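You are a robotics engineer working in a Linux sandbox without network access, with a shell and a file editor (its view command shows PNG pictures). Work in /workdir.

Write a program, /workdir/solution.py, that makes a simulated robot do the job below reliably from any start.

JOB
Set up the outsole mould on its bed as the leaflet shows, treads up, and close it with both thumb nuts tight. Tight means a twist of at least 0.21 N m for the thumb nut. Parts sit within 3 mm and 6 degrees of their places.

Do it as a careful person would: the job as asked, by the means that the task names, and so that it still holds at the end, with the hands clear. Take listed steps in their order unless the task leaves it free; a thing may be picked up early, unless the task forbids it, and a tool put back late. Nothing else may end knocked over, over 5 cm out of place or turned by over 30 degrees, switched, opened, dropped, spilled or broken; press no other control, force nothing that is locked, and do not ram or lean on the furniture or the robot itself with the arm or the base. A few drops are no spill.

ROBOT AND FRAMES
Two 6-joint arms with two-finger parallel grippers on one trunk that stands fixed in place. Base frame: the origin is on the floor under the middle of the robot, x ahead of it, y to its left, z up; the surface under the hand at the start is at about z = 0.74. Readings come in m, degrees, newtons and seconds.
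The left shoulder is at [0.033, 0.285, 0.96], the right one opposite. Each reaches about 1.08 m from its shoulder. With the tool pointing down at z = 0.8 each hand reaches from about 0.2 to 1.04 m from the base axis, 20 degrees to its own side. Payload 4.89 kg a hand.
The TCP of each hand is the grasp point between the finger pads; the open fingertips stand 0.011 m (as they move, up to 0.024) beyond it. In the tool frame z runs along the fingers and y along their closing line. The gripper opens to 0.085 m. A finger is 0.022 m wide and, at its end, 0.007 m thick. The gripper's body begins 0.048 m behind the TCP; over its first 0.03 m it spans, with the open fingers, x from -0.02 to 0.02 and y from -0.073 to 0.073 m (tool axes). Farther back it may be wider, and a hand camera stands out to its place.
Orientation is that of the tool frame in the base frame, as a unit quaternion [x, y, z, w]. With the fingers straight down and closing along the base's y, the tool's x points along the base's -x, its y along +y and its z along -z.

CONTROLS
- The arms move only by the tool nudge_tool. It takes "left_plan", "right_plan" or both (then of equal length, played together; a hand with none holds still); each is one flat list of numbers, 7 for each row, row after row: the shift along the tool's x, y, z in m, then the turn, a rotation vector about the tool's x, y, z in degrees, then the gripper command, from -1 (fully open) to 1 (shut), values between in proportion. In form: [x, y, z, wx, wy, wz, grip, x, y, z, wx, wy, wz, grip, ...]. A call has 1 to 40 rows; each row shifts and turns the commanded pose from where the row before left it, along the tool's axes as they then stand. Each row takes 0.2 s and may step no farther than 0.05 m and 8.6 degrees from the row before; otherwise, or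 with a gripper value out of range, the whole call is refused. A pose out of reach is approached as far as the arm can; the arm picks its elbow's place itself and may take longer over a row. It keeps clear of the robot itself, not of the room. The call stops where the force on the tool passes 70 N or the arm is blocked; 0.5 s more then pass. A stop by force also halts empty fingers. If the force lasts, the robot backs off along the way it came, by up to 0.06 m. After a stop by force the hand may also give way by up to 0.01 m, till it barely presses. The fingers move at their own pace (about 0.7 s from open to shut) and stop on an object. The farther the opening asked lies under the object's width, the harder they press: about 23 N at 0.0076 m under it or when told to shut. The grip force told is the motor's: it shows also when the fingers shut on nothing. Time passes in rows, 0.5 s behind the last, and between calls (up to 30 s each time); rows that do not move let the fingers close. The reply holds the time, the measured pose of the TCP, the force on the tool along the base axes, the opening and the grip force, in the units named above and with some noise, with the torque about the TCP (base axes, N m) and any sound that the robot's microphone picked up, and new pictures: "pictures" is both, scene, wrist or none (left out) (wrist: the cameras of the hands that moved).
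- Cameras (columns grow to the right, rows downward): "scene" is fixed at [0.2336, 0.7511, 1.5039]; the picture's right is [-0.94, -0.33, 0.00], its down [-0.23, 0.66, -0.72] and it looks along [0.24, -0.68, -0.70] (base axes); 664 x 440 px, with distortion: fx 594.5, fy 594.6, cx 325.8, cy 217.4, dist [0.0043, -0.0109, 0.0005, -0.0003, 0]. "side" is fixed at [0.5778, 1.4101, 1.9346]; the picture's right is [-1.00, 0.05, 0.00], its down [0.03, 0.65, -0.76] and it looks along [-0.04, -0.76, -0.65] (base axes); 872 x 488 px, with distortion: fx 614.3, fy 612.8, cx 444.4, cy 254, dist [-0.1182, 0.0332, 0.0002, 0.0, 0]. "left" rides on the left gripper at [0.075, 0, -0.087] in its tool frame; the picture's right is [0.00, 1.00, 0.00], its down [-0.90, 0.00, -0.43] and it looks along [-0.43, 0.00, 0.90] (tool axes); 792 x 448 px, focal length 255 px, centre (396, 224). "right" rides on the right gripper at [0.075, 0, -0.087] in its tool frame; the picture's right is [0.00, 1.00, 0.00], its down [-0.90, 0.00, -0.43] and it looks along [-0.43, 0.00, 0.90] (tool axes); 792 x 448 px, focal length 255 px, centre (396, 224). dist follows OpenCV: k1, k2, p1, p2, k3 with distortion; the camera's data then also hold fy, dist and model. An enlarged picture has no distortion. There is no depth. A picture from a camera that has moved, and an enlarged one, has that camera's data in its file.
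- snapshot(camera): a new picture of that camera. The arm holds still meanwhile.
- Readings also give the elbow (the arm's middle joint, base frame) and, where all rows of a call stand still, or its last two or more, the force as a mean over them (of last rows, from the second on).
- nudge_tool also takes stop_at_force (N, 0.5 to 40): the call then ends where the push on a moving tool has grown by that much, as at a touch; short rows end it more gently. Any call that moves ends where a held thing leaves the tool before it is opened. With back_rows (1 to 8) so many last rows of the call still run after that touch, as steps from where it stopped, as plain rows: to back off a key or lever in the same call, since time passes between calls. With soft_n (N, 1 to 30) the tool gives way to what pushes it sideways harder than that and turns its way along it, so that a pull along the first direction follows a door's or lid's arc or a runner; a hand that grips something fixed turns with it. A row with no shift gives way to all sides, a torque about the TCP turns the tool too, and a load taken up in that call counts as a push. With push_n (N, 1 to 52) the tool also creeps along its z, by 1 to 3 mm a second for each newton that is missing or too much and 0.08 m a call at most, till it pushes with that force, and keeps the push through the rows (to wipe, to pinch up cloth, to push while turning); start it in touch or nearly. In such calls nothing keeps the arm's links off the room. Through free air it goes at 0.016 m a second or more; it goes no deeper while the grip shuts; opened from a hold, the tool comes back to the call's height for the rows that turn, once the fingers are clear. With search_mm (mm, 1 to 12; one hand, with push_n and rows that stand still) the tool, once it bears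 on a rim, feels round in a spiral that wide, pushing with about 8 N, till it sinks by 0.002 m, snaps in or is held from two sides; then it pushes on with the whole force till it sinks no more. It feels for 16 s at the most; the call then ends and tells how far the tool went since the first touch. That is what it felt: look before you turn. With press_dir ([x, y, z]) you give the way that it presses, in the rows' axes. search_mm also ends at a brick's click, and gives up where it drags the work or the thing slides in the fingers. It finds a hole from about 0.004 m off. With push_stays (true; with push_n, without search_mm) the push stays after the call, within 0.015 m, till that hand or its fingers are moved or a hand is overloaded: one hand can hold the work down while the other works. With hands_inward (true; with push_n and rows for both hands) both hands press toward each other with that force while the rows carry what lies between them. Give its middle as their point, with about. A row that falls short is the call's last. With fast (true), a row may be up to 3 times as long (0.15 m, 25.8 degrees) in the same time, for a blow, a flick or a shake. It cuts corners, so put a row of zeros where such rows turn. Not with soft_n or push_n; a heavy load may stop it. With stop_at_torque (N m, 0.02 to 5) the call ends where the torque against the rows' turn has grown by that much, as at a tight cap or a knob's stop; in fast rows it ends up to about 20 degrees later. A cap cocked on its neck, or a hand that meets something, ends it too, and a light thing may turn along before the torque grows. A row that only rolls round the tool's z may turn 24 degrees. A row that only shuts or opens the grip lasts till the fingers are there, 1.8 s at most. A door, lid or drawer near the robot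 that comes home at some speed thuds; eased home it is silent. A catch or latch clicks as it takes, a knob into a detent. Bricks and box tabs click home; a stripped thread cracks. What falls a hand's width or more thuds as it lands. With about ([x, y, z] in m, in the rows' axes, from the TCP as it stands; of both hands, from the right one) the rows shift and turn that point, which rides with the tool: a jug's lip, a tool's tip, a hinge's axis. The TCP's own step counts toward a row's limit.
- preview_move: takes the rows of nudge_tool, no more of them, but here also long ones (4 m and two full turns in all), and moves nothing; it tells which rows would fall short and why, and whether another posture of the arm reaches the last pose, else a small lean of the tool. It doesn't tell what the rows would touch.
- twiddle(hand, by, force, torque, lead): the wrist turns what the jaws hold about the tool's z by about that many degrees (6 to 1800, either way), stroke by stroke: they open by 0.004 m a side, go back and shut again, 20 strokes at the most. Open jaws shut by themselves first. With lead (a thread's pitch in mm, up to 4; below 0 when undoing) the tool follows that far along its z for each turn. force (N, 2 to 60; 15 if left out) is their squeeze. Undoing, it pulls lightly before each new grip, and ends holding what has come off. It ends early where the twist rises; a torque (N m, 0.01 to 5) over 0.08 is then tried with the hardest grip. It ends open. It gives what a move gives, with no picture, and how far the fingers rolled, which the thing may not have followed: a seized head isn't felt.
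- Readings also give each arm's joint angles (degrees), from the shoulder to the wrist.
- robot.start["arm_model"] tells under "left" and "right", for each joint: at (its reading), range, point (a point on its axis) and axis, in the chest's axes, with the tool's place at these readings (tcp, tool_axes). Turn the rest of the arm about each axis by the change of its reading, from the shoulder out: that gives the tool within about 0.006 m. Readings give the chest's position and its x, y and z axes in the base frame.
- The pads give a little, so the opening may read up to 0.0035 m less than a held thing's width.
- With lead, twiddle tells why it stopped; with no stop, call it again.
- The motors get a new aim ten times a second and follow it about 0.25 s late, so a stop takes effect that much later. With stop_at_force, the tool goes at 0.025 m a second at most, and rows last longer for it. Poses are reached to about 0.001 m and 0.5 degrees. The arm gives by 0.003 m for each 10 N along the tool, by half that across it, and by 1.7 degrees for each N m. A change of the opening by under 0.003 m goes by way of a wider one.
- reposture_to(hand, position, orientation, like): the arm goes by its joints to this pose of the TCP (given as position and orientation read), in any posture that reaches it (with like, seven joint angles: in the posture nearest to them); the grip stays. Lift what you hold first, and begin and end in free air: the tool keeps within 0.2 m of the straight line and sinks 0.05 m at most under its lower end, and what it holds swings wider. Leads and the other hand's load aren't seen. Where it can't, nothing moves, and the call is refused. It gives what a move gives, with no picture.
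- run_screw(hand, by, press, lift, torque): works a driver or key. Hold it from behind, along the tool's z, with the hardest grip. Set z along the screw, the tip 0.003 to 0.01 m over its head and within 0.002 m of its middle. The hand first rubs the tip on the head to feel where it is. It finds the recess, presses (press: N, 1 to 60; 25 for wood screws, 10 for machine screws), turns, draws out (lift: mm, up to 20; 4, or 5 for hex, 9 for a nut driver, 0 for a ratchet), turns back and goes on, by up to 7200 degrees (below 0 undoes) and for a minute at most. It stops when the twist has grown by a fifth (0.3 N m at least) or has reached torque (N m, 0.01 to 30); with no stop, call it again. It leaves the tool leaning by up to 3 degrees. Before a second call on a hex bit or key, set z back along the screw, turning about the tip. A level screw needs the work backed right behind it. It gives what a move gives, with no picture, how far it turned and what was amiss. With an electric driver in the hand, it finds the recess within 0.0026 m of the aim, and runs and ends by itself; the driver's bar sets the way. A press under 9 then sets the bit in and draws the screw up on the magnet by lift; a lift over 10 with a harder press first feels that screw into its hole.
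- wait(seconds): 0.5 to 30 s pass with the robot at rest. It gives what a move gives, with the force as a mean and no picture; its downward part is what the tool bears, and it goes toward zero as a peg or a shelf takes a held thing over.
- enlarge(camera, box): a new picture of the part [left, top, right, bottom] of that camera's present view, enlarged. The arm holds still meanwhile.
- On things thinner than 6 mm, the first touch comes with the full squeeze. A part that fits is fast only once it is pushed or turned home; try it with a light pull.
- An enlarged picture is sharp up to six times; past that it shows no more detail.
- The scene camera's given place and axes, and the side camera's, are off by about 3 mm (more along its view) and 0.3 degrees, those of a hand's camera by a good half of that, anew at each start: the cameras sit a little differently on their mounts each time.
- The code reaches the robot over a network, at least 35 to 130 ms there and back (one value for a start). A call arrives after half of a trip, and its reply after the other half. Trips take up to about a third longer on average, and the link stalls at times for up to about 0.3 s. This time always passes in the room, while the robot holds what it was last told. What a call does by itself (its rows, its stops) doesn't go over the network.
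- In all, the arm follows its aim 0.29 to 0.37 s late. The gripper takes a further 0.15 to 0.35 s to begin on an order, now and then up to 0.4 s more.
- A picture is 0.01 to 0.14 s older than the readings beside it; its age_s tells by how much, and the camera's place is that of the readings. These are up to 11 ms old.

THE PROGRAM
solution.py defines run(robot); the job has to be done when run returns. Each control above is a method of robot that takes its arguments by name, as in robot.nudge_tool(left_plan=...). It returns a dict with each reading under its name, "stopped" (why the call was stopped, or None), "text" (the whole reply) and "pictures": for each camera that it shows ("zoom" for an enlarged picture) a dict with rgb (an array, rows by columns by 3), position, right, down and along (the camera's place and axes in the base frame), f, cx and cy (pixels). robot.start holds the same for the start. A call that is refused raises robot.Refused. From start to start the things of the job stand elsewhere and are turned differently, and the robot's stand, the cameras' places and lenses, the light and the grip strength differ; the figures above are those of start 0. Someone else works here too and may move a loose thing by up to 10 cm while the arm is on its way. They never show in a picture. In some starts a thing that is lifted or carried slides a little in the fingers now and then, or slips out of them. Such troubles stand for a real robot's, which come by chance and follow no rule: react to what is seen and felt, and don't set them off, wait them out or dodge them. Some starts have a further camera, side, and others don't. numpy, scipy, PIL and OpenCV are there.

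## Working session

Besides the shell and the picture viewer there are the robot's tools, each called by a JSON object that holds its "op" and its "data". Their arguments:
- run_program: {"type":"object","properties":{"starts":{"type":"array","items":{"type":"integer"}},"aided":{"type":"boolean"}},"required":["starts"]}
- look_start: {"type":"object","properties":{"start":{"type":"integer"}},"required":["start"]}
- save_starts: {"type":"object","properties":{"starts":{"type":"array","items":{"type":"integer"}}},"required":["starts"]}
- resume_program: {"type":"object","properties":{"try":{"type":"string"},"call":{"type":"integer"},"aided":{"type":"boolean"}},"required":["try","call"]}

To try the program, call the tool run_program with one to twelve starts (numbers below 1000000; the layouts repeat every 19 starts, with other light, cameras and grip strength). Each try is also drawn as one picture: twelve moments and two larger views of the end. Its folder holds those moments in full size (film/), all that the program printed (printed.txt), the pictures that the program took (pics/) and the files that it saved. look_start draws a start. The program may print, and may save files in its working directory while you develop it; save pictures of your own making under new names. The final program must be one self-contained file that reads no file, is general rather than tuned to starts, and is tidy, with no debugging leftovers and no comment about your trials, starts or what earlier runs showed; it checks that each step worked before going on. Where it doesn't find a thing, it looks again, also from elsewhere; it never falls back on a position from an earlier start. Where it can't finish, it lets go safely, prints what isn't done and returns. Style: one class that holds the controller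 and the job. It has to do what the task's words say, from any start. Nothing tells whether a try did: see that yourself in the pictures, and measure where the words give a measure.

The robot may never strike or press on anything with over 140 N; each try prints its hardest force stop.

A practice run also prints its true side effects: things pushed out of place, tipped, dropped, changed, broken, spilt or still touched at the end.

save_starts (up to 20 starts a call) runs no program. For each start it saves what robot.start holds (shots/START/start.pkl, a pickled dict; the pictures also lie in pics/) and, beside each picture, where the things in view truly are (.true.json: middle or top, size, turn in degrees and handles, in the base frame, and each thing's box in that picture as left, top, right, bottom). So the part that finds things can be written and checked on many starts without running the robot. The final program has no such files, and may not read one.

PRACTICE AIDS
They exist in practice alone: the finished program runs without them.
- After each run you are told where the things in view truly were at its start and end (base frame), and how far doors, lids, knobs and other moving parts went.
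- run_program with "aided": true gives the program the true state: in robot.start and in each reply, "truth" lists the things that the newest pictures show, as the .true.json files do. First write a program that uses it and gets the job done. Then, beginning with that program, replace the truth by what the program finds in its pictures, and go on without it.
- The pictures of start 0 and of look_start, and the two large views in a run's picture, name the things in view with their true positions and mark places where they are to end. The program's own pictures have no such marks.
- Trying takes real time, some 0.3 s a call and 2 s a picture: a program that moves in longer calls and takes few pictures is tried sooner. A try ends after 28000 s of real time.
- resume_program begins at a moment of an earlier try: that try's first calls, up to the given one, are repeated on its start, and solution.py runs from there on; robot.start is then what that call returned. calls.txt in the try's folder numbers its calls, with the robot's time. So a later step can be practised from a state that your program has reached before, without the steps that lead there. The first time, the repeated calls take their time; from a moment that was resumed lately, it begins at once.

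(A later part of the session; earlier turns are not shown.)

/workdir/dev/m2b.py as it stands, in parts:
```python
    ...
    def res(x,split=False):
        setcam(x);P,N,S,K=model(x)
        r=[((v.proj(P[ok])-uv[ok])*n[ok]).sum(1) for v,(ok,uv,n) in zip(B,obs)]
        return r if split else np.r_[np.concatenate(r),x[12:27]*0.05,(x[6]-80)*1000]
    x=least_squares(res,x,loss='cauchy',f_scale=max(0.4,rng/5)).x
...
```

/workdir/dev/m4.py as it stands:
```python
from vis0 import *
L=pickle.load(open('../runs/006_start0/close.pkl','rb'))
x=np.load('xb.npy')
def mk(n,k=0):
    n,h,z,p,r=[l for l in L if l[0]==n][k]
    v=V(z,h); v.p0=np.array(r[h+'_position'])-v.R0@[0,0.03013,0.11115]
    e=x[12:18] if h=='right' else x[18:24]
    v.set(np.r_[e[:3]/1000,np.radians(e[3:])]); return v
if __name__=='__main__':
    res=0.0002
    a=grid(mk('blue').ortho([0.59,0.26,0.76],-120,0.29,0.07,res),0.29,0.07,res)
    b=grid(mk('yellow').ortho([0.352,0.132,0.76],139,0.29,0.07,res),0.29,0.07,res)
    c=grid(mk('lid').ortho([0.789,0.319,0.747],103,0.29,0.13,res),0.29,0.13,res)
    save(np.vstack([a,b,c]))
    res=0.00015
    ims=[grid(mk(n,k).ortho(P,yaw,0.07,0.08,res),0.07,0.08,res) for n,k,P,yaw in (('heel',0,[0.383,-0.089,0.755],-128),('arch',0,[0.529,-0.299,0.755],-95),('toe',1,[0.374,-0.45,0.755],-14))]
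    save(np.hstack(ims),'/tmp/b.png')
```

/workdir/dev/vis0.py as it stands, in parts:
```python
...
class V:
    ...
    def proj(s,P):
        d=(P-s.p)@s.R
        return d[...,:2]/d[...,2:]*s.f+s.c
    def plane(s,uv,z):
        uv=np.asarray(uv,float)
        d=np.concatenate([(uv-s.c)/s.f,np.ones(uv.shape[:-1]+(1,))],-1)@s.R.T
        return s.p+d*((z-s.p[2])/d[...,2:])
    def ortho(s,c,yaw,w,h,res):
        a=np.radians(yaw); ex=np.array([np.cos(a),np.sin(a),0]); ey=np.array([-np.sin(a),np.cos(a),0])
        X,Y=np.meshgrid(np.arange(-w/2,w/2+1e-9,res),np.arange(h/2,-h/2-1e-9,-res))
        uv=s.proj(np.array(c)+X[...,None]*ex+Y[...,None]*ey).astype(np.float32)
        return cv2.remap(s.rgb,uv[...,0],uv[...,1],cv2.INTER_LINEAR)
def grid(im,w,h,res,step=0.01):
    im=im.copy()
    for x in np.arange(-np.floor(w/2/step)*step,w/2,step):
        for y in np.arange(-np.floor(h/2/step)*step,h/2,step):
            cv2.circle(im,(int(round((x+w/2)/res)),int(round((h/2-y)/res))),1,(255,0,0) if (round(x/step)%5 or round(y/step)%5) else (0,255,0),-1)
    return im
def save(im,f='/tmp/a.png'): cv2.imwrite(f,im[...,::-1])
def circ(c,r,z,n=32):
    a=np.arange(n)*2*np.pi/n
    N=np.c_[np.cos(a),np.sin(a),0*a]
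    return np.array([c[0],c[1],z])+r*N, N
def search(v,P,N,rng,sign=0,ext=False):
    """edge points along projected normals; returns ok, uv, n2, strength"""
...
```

View /tmp/a.png

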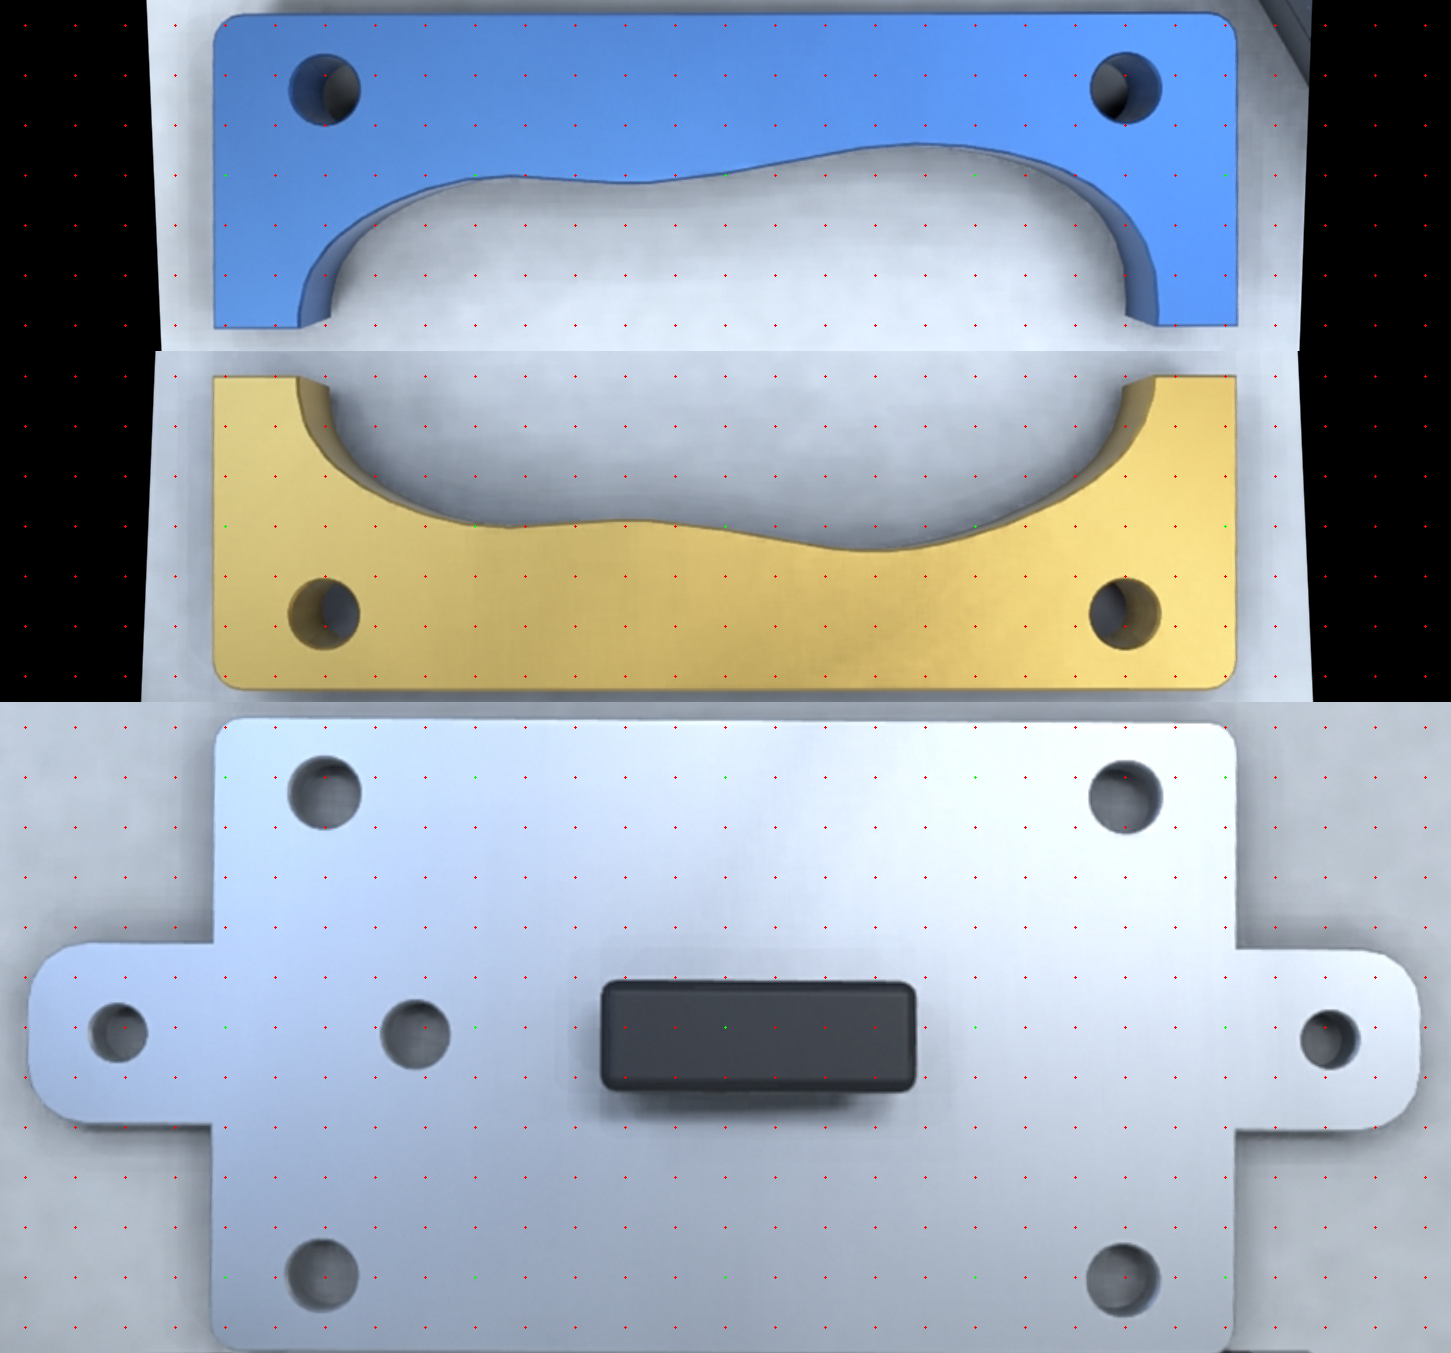

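View /tmp/b.png

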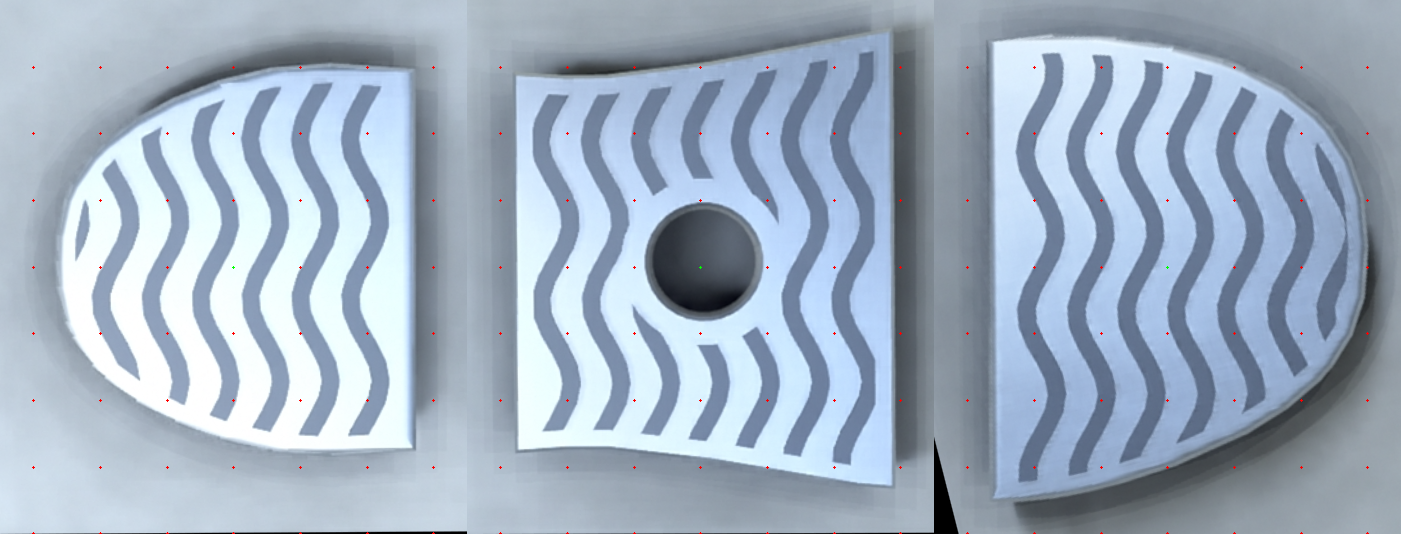

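```bash
cd /workdir/dev; sed -i 's/(x\[6\]-80)\*1000/(x[6]-78)*1000/' m2b.py; python3 m2b.py b | tail -2; cat > m5.py <<'EOF'
from m4 import *
from scipy.optimize import least_squares
def trace(v,c,yaw,poly,z,rngs=(6,3,2),sign=0):
    """refine polyline points (mm, local) along normals"""
    R=Rot.from_euler('z',yaw,degrees=True)
    poly=np.array(poly,float)
    t=np.gradient(poly,axis=0); t/=np.linalg.norm(t,axis=1)[:,None]; N=np.c_[t[:,1],-t[:,0],0*t[:,0]]
    P=R.apply(np.c_[poly/1000,0*t[:,0]])+[c[0],c[1],z]
    ok,uv,n,b=search(v,P,R.apply(N),rngs[0],sign)
    return R.inv().apply(v.plane(uv,z)-[c[0],c[1],z])[:,:2]*1000,ok
def fitcirc(v,c,yaw,c0,r,z,sign=1):
    for rng in (8,4,2):
        a=np.linspace(0,2*np.pi,60); q,ok=trace(v,c,yaw,np.c_[c0[0]+r*np.cos(a),c0[1]+r*np.sin(a)],z,(rng,),sign)
        s=least_squares(lambda p:np.hypot(*(q[ok]-p[:2]).T)-p[2],[*c0,r],loss='cauchy',f_scale=0.1).x
        c0,r=s[:2],s[2]
    return s
def frame(c,yaw,a,b,mid):
    d=b[:2]-a[:2]; y2=yaw+np.degrees(np.arctan2(d[1],d[0]))
    m=Rot.from_euler('z',yaw,degrees=True).apply([*(a[:2]+b[:2])/2000,0])[:2]+c
    return m-Rot.from_euler('z',y2,degrees=True).apply([mid[0]/1000,mid[1]/1000,0])[:2],y2
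if __name__=='__main__':
  for n,c,yaw,s in (('blue',[0.59,0.26],-120,1),('yellow',[0.352,0.132],139,-1)):
    v=mk(n); h=[fitcirc(v,c,yaw,(sx*78,s*16.5),7,0.76) for sx in(-1,1)]
    print(n,h); c,yaw=frame(c,yaw,*h,(0,47*s))
    ed=lambda p,q:np.median(trace(v,c,yaw,np.linspace(p,q,20),0.76,(5,))[0],0)
    print(ed((-80,62*s),(80,62*s)),ed((100,10*s),(100,50*s)),ed((-100,10*s),(-100,50*s)),ed((87,0),(97,0)))
    res=0.0001; im=v.ortho([*c,0.76],yaw,0.2,0.1,res).astype(int)
    m=(np.abs(im[...,0]-im[...,2])>55).astype(np.uint8)
    print([(xx,round(s*(50-(np.nonzero(m[:,int((xx+100)*10)])[0][-1 if s>0 else 0])*0.1),1)) for xx in range(-80,81,8)])
  v=mk('lid'); c=[0.789,0.319]; yaw=103
  for z in (0.746,0.747,0.748):
    h=[fitcirc(v,c,yaw,(sx*118,-2),5.8,z) for sx in(-1,1)]; print(z,h)
  z=0.747;c,yaw=frame(c,yaw,*h,(0,0))
  for p in ((-78,47),(78,47),(78,-47),(-78,-47),(-60,0)): print(fitcirc(v,c,yaw,p,7,z))
  ed=lambda p,q,z:np.median(trace(v,c,yaw,np.linspace(p,q,20),z,(6,))[0],0)
  print(ed((-80,62),(80,62),z),ed((-80,-62),(80,-62),z),ed((100,25),(100,50),z),ed((103,18),(120,18),z),ed((136,-4),(136,4),z))
  z=0.772;print(ed((-15,10),(25,10),z),ed((-15,-10),(25,-10),z),ed((-22,-6),(-22,6),z),ed((34,-6),(34,6),z))
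  # pocket
  ims=[]
  B=[mk('bed',k) for k in range(32)]
  res=0.00012
  st=np.array([B[k].ortho([x[0]/1000,x[1]/1000,x[3]/1000],x[2],0.18,0.08,res).mean(2) for k in range(32)])
  st[st<1]=np.nan
  st=st/np.nanmedian(st,axis=(1,2))[:,None,None]
  im=np.clip(np.nanmedian(st,0)*150,0,255).astype(np.uint8); np.save('pocket.npy',im)
  save(grid(np.dstack([im]*3),0.18,0.08,res))
EOF
python3 m5.py
```

```text
2 {'x': 570.13, 'y': 0.49, 'yaw': -89.88, 'z': 764.59, 'hl': 144.86, 'hw': 74.99, 'dx': 78.0, 'dy': 46.97, 'r': 6.79, 'sx': 117.87, 'sz': 40.57, 'sr': 3.03} [-0.21  1.46  3.2   0.07  0.16 -0.02] [-0.9  -0.71  5.22 -0.11  0.09 -0.16] [-0.07  0.1  -0.19] 0.32772048070869453
[ 0.07 -0.11][ 0.17 -0.07][ 0.11 -0.04][ 0.01 -0.  ][0.   0.31][-0.03  0.07][-0.27  0.06][ 0.09 -0.21][-0.04  0.26][-0.04  0.15][-0.02 -0.06][ 0.01 -0.18][0.15 0.18][0.21 0.04][-0.1 -0.1][-0.18  0.32][-0.04  0.13][0.02 0.04][0.01 0.24][ 0.   -0.05][ 0.06 -0.08][-0.01  0.05][ 0.14 -0.09][0.16 0.1 ][-0.12  0.04][-0.18 -0.07][ 0.06 -0.09][ 0.1  -0.02][-0.18  0.09][-0.2   0.08][0.06 0.09][0.1  0.07]blue [array([-78.01,  15.53,   7.04]), array([78.07, 15.85,  7.03])]
[ 0.   61.33] [99.41 29.98] [-99.84  29.99] [92.01  0.43]
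[(-80, np.float64(1.8)), (-72, np.float64(20.4)), (-64, np.float64(25.0)), (-56, np.float64(27.8)), (-48, np.float64(29.4)), (-40, np.float64(29.8)), (-32, np.float64(29.2)), (-24, np.float64(28.7)), (-16, np.float64(28.6)), (-8, np.float64(29.4)), (0, np.float64(30.4)), (8, np.float64(31.9)), (16, np.float64(33.2)), (24, np.float64(34.8)), (32, np.float64(35.6)), (40, np.float64(35.8)), (48, np.float64(35.2)), (56, np.float64(33.8)), (64, np.float64(31.2)), (72, np.float64(26.9)), (80, np.float64(2.2))]
yellow [array([-78.18, -15.91,   7.02]), array([ 77.85, -15.9 ,   7.02])]
[ -0.   -61.47] [ 99.36 -29.98] [-99.38 -29.98] [92.01 -0.37]
[(-80, np.float64(12.7)), (-72, np.float64(21.2)), (-64, np.float64(25.5)), (-56, np.float64(28.3)), (-48, np.float64(29.7)), (-40, np.float64(30.1)), (-32, np.float64(29.6)), (-24, np.float64(29.1)), (-16, np.float64(28.9)), (-8, np.float64(29.7)), (0, np.float64(30.7)), (8, np.float64(32.1)), (16, np.float64(33.5)), (24, np.float64(34.6)), (32, np.float64(34.7)), (40, np.float64(33.7)), (48, np.float64(31.8)), (56, np.float64(29.1)), (64, np.float64(25.5)), (72, np.float64(20.7)), (80, np.float64(11.6))]
0.746 [array([-118.85,    0.1 ,    5.8 ]), array([118.16,  -1.26,   5.79])]
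0.747 [array([-118.38,    0.1 ,    5.78]), array([117.66,  -1.25,   5.76])]
0.748 [array([-117.9 ,    0.1 ,    5.76]), array([117.18,  -1.25,   5.74])]
[-78.    46.97   7.17]
[77.97 47.    7.15]
[ 77.99 -47.06   7.16]
[-78.01 -47.01   7.15]
[-60.05  -0.     6.77]
[-0.   61.46] [ -0.   -61.46] [99.45 37.52] [111.52  17.5 ] [135.46   0.02]
[5.   9.87] [ 5.   -9.55] [-21.8   0. ] [33.5   0.01]
```

View /tmp/a.png

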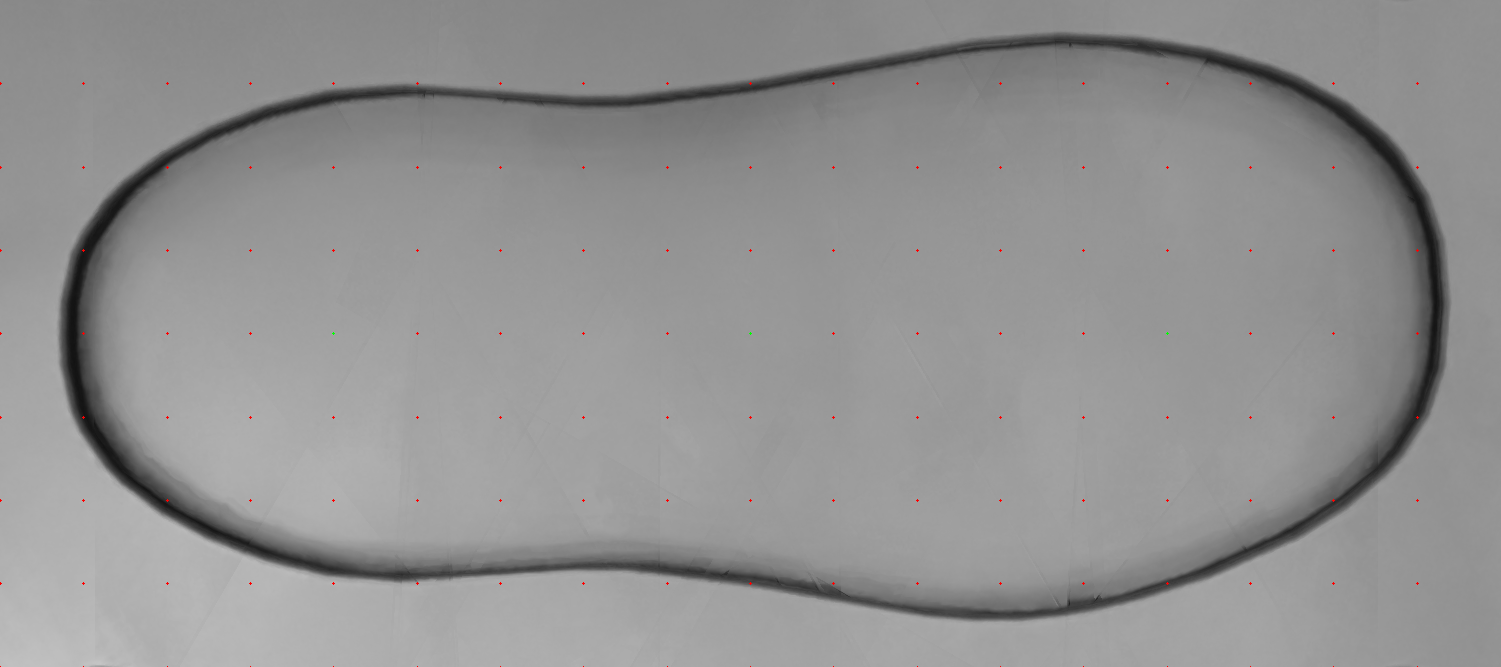

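```bash
cd /workdir/dev; cat > m6.py <<'EOF'
from m5 import *
from scipy.interpolate import splprep, splev
from scipy.spatial import cKDTree
im=cv2.GaussianBlur(np.load('pocket.npy').astype(np.float32),(0,0),1)
# pocket rim by rays from the long axis
pts=[]
def ray(o,d):
    s=np.arange(5,45,0.02); q=o+s[:,None]*d
    g=map_coordinates(im,[(40-q[:,1])/0.12,(q[:,0]+90)/0.12],order=1,mode='nearest')
    i=g.argmin(); bg=np.median(g[i+90:i+130]); j=i+np.nonzero(g[i:]>bg-0.15*(bg-g[i]))[0][0]
    return q[j]-0.1*d
for a in np.radians(np.arange(0,90,3)): pts.append(ray(np.array([50,0]),np.array([np.cos(a),np.sin(a)])))
for xx in np.arange(50,-52,-1.7): pts.append(ray(np.array([xx,0]),np.array([0,1])))
for a in np.radians(np.arange(90,270,3)): pts.append(ray(np.array([-52,0]),np.array([np.cos(a),np.sin(a)])))
for xx in np.arange(-52,50,1.7): pts.append(ray(np.array([xx,0]),np.array([0,-1])))
for a in np.radians(np.arange(270,360,3)): pts.append(ray(np.array([50,0]),np.array([np.cos(a),np.sin(a)])))
pts=np.array(pts); tck,_=splprep(np.vstack([pts,pts[:1]]).T,s=len(pts)*0.08**2,per=1)
rim=np.array(splev(np.linspace(0,1,4000,endpoint=False),tck)).T
t=np.roll(rim,-1,0)-np.roll(rim,1,0); t/=np.linalg.norm(t,axis=1)[:,None]; nr=np.c_[t[:,1],-t[:,0]]
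tree=cKDTree(rim)
def sd(q): i=tree.query(q)[1]; return ((q-rim[i])*nr[i]).sum(1)
print(rim.min(0),rim.max(0))
np.save('rim.npy',rim)
ims=[]
for n,k,P,yaw,c0,xr in (('heel',0,[0.383,-0.089],-128,(-55.5,-0.5),(-90,-30)),('arch',0,[0.529,-0.299],-95,(-1.2,0.5),(-28,25)),('toe',1,[0.374,-0.45],-14,(54.5,0.5),(28,90)),('toe',0,[0.374,-0.45],-14,(54.5,0.5),(28,90))):
    v=mk(n,k); z=0.7543
    c=np.array(P)-Rot.from_euler('z',yaw,degrees=True).apply([c0[0]/1000,c0[1]/1000,0])[:2]
    off=-1.2
    for rng in (9,6,4,3):
        Q=[]
        for side in ((1,-1) if n=='arch' else (0,)):
            o=np.roll(rim+off*nr,2000 if n=='toe' else 0,0)[::8]; o=o[(o[:,0]>xr[0])&(o[:,0]<xr[1])&(side*o[:,1]>=0)]
            q,ok=trace(v,c,yaw,o,z,(rng,)); Q.append(q[ok])
        Q=np.vstack(Q)
        cuts=[]
        for xc in {'heel':[-29.3],'arch':[-28.6,26.2],'toe':[27]}[n]:
            q,ok=trace(v,c,yaw,np.linspace((xc,-24),(xc,24),60),z,(rng+3,)); cuts.append(q[ok])
        def tf(p,q): a=np.radians(p[2]); return q@np.array([[np.cos(a),np.sin(a)],[-np.sin(a),np.cos(a)]])+p[:2]
        def res(p): return np.r_[sd(tf(p,Q))-p[3],np.concatenate([(lambda u:u-np.median(u))(tf(p,q)[:,0]) for q in cuts]),(p[3]+1.3)*(30 if n=='arch' else 0.1)]
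        p=least_squares(res,[0,0,0,off],loss='cauchy',f_scale=0.15).x
        yaw-=p[2]; c=c-Rot.from_euler('z',yaw,degrees=True).apply([p[0]/1000,p[1]/1000,0])[:2]; off=p[3]
    print(n,p,np.median(np.abs(res(p))),[np.median(tf(p,q)[:,0]) for q in cuts],yaw, Rot.from_euler('z',-yaw,degrees=True).apply([*(P-c)*1000,0]))
    if n=='arch': print(fitcirc(v,c,yaw,(0,0),8.6,0.755))
    o=v.ortho([*c,0.756],yaw,0.18,0.08,0.00012); ims.append(o)
X=np.arange(ims[0].shape[1])*0.12-90
out=np.where((X<-29)[None,:,None],ims[0],np.where((X<26.6)[None,:,None],ims[1],ims[2]))
np.save('treads.npy',out)
out=out.copy()
for q in rim[::10]: cv2.circle(out,(int((q[0]+90)/0.12),int((40-q[1])/0.12)),1,(0,255,0),-1)
save(grid(out,0.18,0.08,0.00012))
EOF
python3 m6.py
```

```text
[-83.09 -34.44] [83.93 36.03]
heel [-0.1  -0.07 -0.1  -1.6 ] 0.07372681521271773 [np.float64(-29.19392450013123)] -127.7175958017247 [-55.56  -0.03   0.  ]
arch [-0.   -0.    0.   -1.59] 0.05063180130242628 [np.float64(-28.120371578590415), np.float64(26.78101343972242)] -94.69408616495997 [-1.39  0.19  0.  ]
[-0.9  -0.16  8.59]
toe [ 0.14  0.03 -0.04 -1.36] 0.10363308580242736 [np.float64(27.01825770286876)] -14.964044196582599 [55.46  1.7   0.  ]
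toe [-0.   -0.05  0.07 -1.34] 0.09556438264057743 [np.float64(28.158282634968977)] -14.745917470167456 [55.63  1.29  0.  ]
```

View /tmp/a.png

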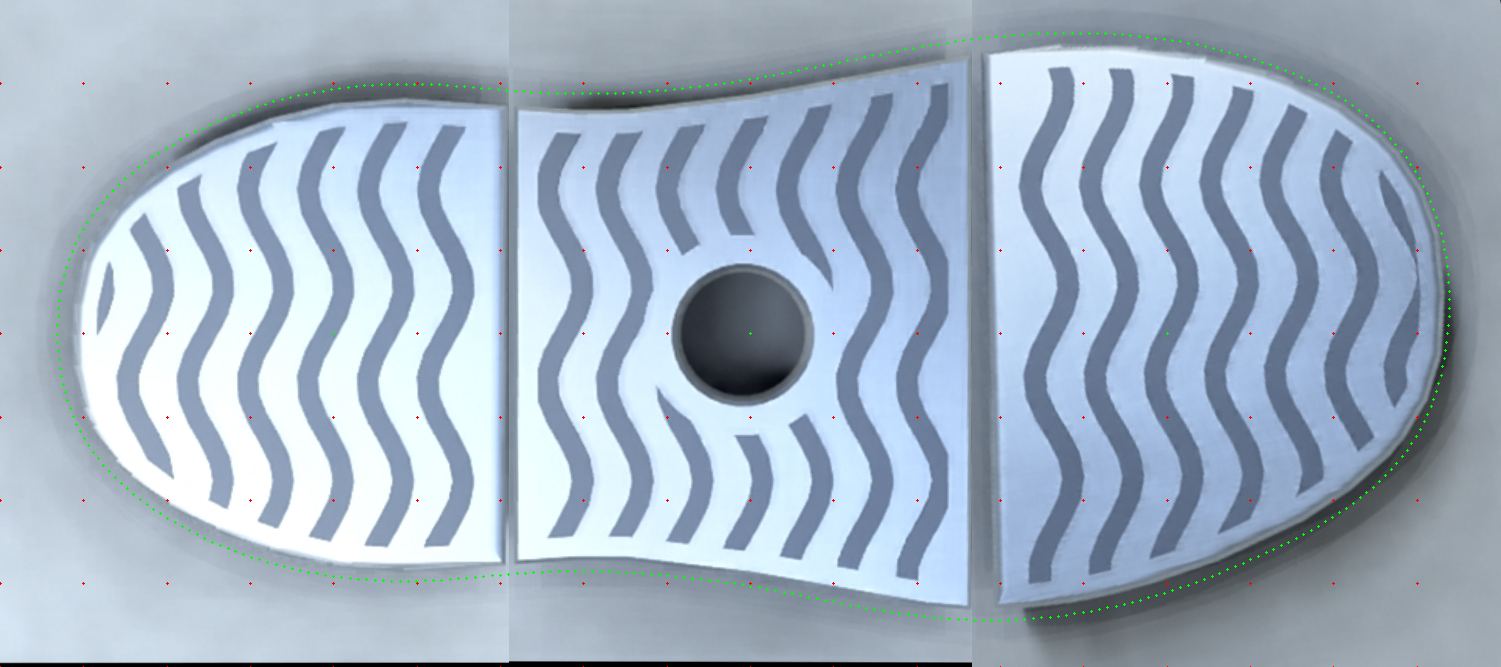

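```bash
cd /workdir/dev; cat > m7.py <<'EOF'
from m5 import *
im=np.load('treads.npy').astype(np.float32).mean(2)
g=cv2.GaussianBlur(im,(0,0),1.0)
def fit(ks,yr):
    Q=[];S=[];K=[]
    for k in ks:
        for y in np.arange(-yr,yr,0.5):
            xc=-65.4+7.2*k+1.8*np.sin(2*np.pi*y/24)
            if np.hypot(xc+0.9,y)<14.5: continue
            for s in(-1,1):
                t=xc+s*1.25+np.arange(-1.4,1.4,0.02)
                p=map_coordinates(g,[0*t+(40-y)/0.12,(t+90)/0.12],order=1)
                d=s*(p[10:]-p[:-10]); i=d.argmax()
                Q.append((t[i+5],y));S.append(s);K.append(k)
    Q,S,K=map(np.array,(Q,S,K))
    def res(p):
        x0,pitch,A,lam,y0,w,th=p
        y=Q[:,1]+np.radians(th)*(Q[:,0]-Q[:,0].mean()); x=Q[:,0]-np.radians(th)*Q[:,1]
        return x-(x0+pitch*(K-K.mean())+A*np.sin(2*np.pi*(y-y0)/lam)+S*w)
    p=least_squares(res,[-65.4+7.2*K.mean(),7.2,1.8,24,0,1.25,0],loss='cauchy',f_scale=0.1).x
    print(p.round(3).tolist(),p[0]-7.2*K.mean(),np.median(np.abs(res(p))))
fit(range(0,5),18);fit(range(6,12),22);fit(range(14,18),22)
rim=np.load('rim.npy')
for xx in (-80,-76,-70,-62,-52,-42,-30,-18,-6,6,18,28,38,48,58,67,74,80,82):
    m=np.abs(rim[:,0]-xx)<0.06; print(xx,rim[m&(rim[:,1]>1),1].mean().round(1),rim[m&(rim[:,1]<1),1].mean().round(1),end=' | ')
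print(rim[rim[:,0].argmin()],rim[rim[:,0].argmax()])
# round parts: side views from run 004
L4=pickle.load(open('../runs/004_start0/close.pkl','rb'))
def mk4(n):
    n,z,p,r=[l for l in L4 if l[0]==n][0]
    v=V(z); v.p0=v.p0+[0.0002,0,-0.0001]; e=x[12:18]; v.set(np.r_[e[:3]/1000,np.radians(e[3:])]); return v
def draw(v,circles):
    im=v.rgb.copy()
    for c,r,z in circles:
        for u in v.proj(circ(c,r/1000,0.74+z/1000,40)[0]): cv2.circle(im,(int(u[0]*16),int(u[1]*16)),14,(255,0,0),-1,cv2.LINE_AA,4)
    u=v.proj(np.array([*circles[0][0],0.74+np.mean([c[2] for c in circles])/1000])).astype(int)
    x0=np.clip(u[0]-150,0,492);y0=np.clip(u[1]-170,0,108)
    return np.ascontiguousarray(im[y0:y0+340,x0:x0+300][::-1,::-1])
def cen(n,c,r,z,sign):
    s=fitcirc(mk4(n),c,0,(0,0),r,0.74+z/1000,sign); print(n,s); return np.array(c)+s[:2]/1000
b=cen('button',[0.719,-0.097],7.5,18.5,0); u=cen('bush',[0.418,-0.199],11,18.5,0); cen('bush',[0.418,-0.199],5,19,1); cen('nut',[0.448,-0.265],14.6,15.5,1); cen('nut',[0.448,-0.265],4.5,15.5,1);cen('pin',[0.484,-0.039],4,46,-1);cen('pin',[0.484,-0.039],6,43,0)
n=[0.682,-0.191];p=[0.734,-0.25];a=[0.529,-0.299]
ims=[draw(mk4('button_s'),[(b,7.5,18.5),(b,7.5,1),(b,6.5,0)]),draw(mk4('bush_s'),[(u,11,18.5),(u,11,7),(u,6,0)]),draw(mk4('nut_s'),[(n,14.7,15.5),(n,14.7,4),(n,9,0)]),draw(mk4('pin_s'),[(p,4,46),(p,6,43),(p,6,3),(p,4,0)])]
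R=Rot.from_euler('z',x[2],degrees=True); h=R.apply([0.078,0.047,0])[:2]+x[:2]/1000; s=R.apply([0.118,0,0])[:2]+x[:2]/1000
ims2=[draw(mk4('bed_sR'),[(h,6.8,24.6),(h,6.2,24)]),draw(mk4('bed_sR'),[(s,3,65.2),(s,4,63.5),(s,4,24.6)])]
v=mk4('bed_sR'); im=v.rgb.copy()
for off,z in ((1,24.6),(0.988,19.6)):
  for q in v.proj(R.apply(np.c_[rim[::25]*off/1000,0*rim[::25,0]])+[x[0]/1000,x[1]/1000,0.74+z/1000]): cv2.circle(im,(int(q[0]),int(q[1])),1,(255,0,0),-1)
ims2.append(np.ascontiguousarray(im[::-1,::-1][:340,:600]))
save(cv2.resize(np.vstack([np.hstack(ims),np.hstack(ims2)]),None,fx=1.3,fy=1.3))
EOF
python3 m7.py
```

```text
[-50.988, 7.204, 2.106, 23.3, -0.165, 1.375, 0.151] -65.38833513296225 0.05981746041572933
[-6.119, 7.197, 2.101, 23.252, -0.165, 1.397, -0.012] -65.49216644934651 0.05640173969123374
[46.911, 7.201, 2.084, 23.438, 0.42, 1.39, -1.209] -64.68917977313163 0.06367930037135494
-80 12.5 -12.4 | -76 17.5 -17.5 | -70 22.2 -22.1 | -62 26.2 -26.1 | -52 28.9 -28.8 | -42 29.9 -29.7 | -30 29.2 -29.0 | -18 28.7 -28.6 | -6 29.6 -29.5 | 6 31.6 -31.4 | 18 33.9 -33.6 | 28 35.4 -34.4 | 38 36.0 -33.8 | 48 35.5 -31.7 | 58 33.6 -28.1 | 67 30.4 -23.8 | 74 26.1 -19.1 | 80 19.1 -12.3 | 82 15.0 -8.1 | [-83.09   0.12] [83.93  3.83]
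button [-0.36  0.72  7.44]
bush [ 0.14 -0.15 10.69]
bush [ 0.12 -0.13  4.94]
nut [-0.09  0.09 14.51]
nut [0.41 0.02 4.38]
pin [0.35 0.17 3.67]
pin [0.43 0.29 5.98]
```

View /tmp/a.png

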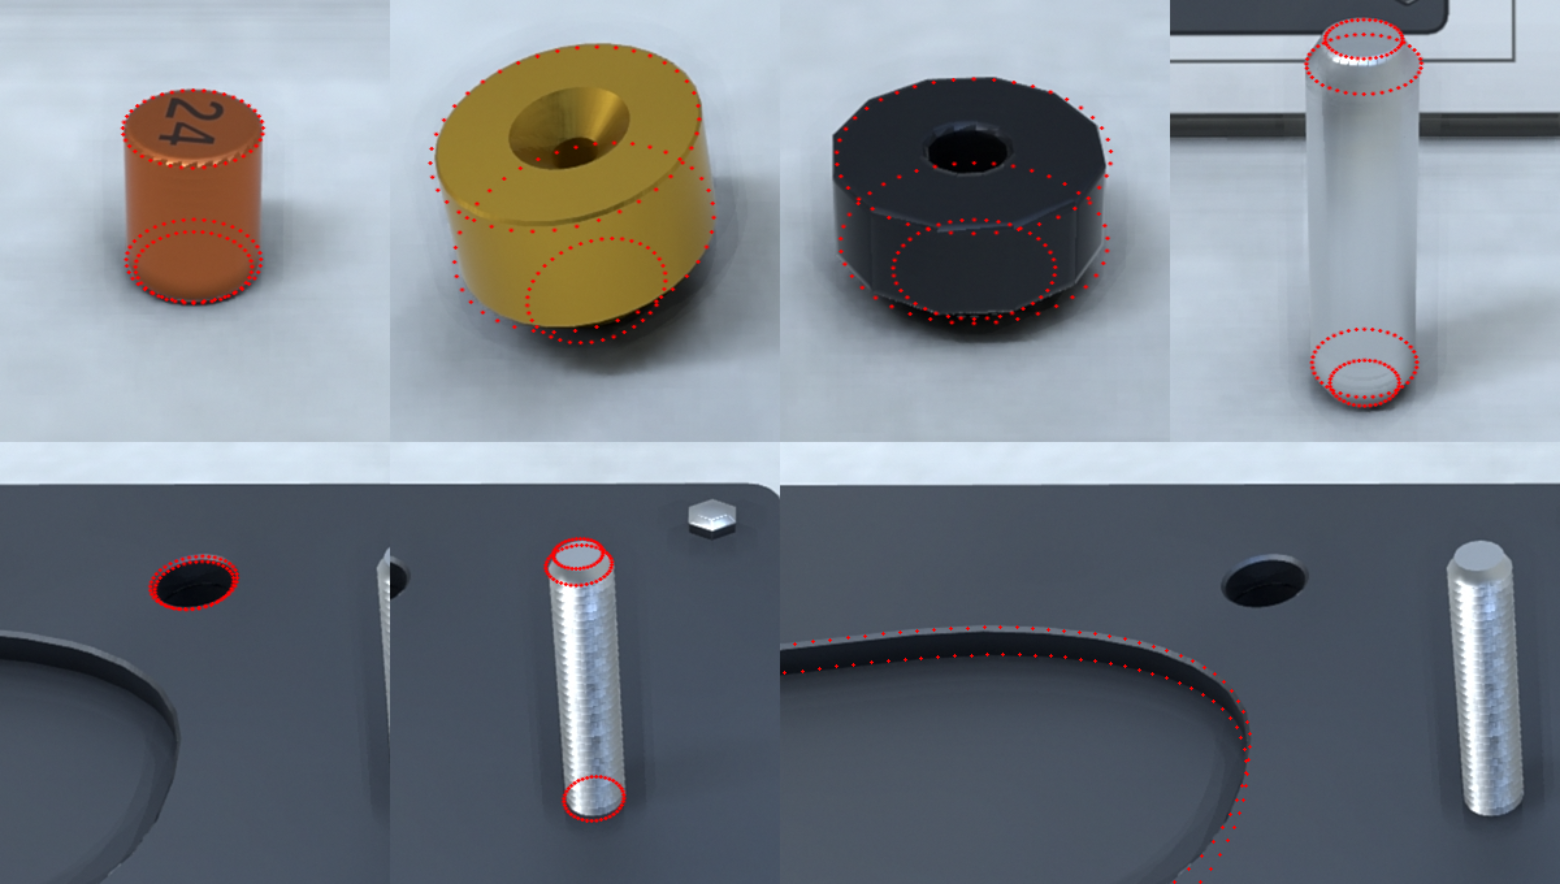

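```bash
cd /workdir/dev; cat > m8.py <<'EOF'
from vis0 import *
import json
def und(p,uv):
    K=np.array([[p['f'],0,p['cx']],[0,p.get('fy',p['f']),p['cy']],[0,0,1]])
    q=cv2.undistortPoints(np.array(uv,float).reshape(-1,1,2),K,np.array(p.get('dist',np.zeros(5)))).reshape(-1,2)
    return np.c_[q,np.ones(len(q))]@np.array([p['right'],p['down'],p['along']])
def hit(p,uv,ax,val):
    d=und(p,uv); return (p['position']+d*((val-p['position'][ax])/d[:,ax:ax+1])).round(3).tolist()
def ortho(p,z,x0,x1,y0,y1,res):
    Y,X=np.meshgrid(np.arange(y1,y0,-res),np.arange(x1,x0,-res))
    d=(np.dstack([X,Y,0*X+z])-p['position'])@np.array([p['right'],p['down'],p['along']]).T
    uv=(d[...,:2]/np.maximum(d[...,2:],1e-3)*p['f']+[p['cx']-.5,p['cy']-.5]).astype(np.float32)
    return cv2.remap(p['rgb'],uv[...,0],uv[...,1],cv2.INTER_LINEAR)
s=pickle.load(open('../shots/0/start.pkl','rb'))['pictures']
print('wall',hit(s['right'],[(195,0),(250,200)],2,0.74),'back',hit(s['right'],[(400,303),(330,303)],2,0.74))
print('rack',hit(s['right'],[(320,102),(486,102),(487,128),(323,128)],2,0.754))
print('table front',hit(s['side'],[(612,487),(545,220)],2,0.74))
s=pickle.load(open('../shots/1/start.pkl','rb'))['pictures']
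print('1 wall',hit(s['side'],[(428,121),(620,215)],2,0.74))
print('1 bed',hit(s['scene'],[(305,180),(352,180),(357,264),(303,262)],2,0.765))
for y in (-0.70,-0.66): print('window',hit(s['side'],[(832,146),(495,0),(872,55)],1,y))
im=s['side']['rgb'][0:200,600:872]; save(cv2.resize(im,None,fx=4,fy=4,interpolation=cv2.INTER_CUBIC))
EOF
python3 m8.py
```

```text
wall [[0.471, -0.589, 0.74], [0.753, -0.585, 0.74]] back [[0.996, -0.312, 0.74], [0.996, -0.467, 0.74]]
rack [[0.593, -0.434, 0.754], [0.593, -0.187, 0.754], [0.629, -0.18, 0.754], [0.63, -0.434, 0.754]]
table front [[0.196, 0.793, 0.74], [0.184, -0.127, 0.74]]
1 wall [[1.201, -0.612, 0.74], [0.391, -0.605, 0.74]]
1 bed [[0.838, -0.151, 0.765], [0.691, -0.144, 0.765], [0.701, 0.138, 0.765], [0.849, 0.125, 0.765]]
window [[-0.067, -0.7, 1.238], [0.992, -0.7, 1.276], [-0.035, -0.7, 1.507]]
window [[-0.063, -0.66, 1.265], [0.968, -0.66, 1.302], [-0.032, -0.66, 1.527]]
```

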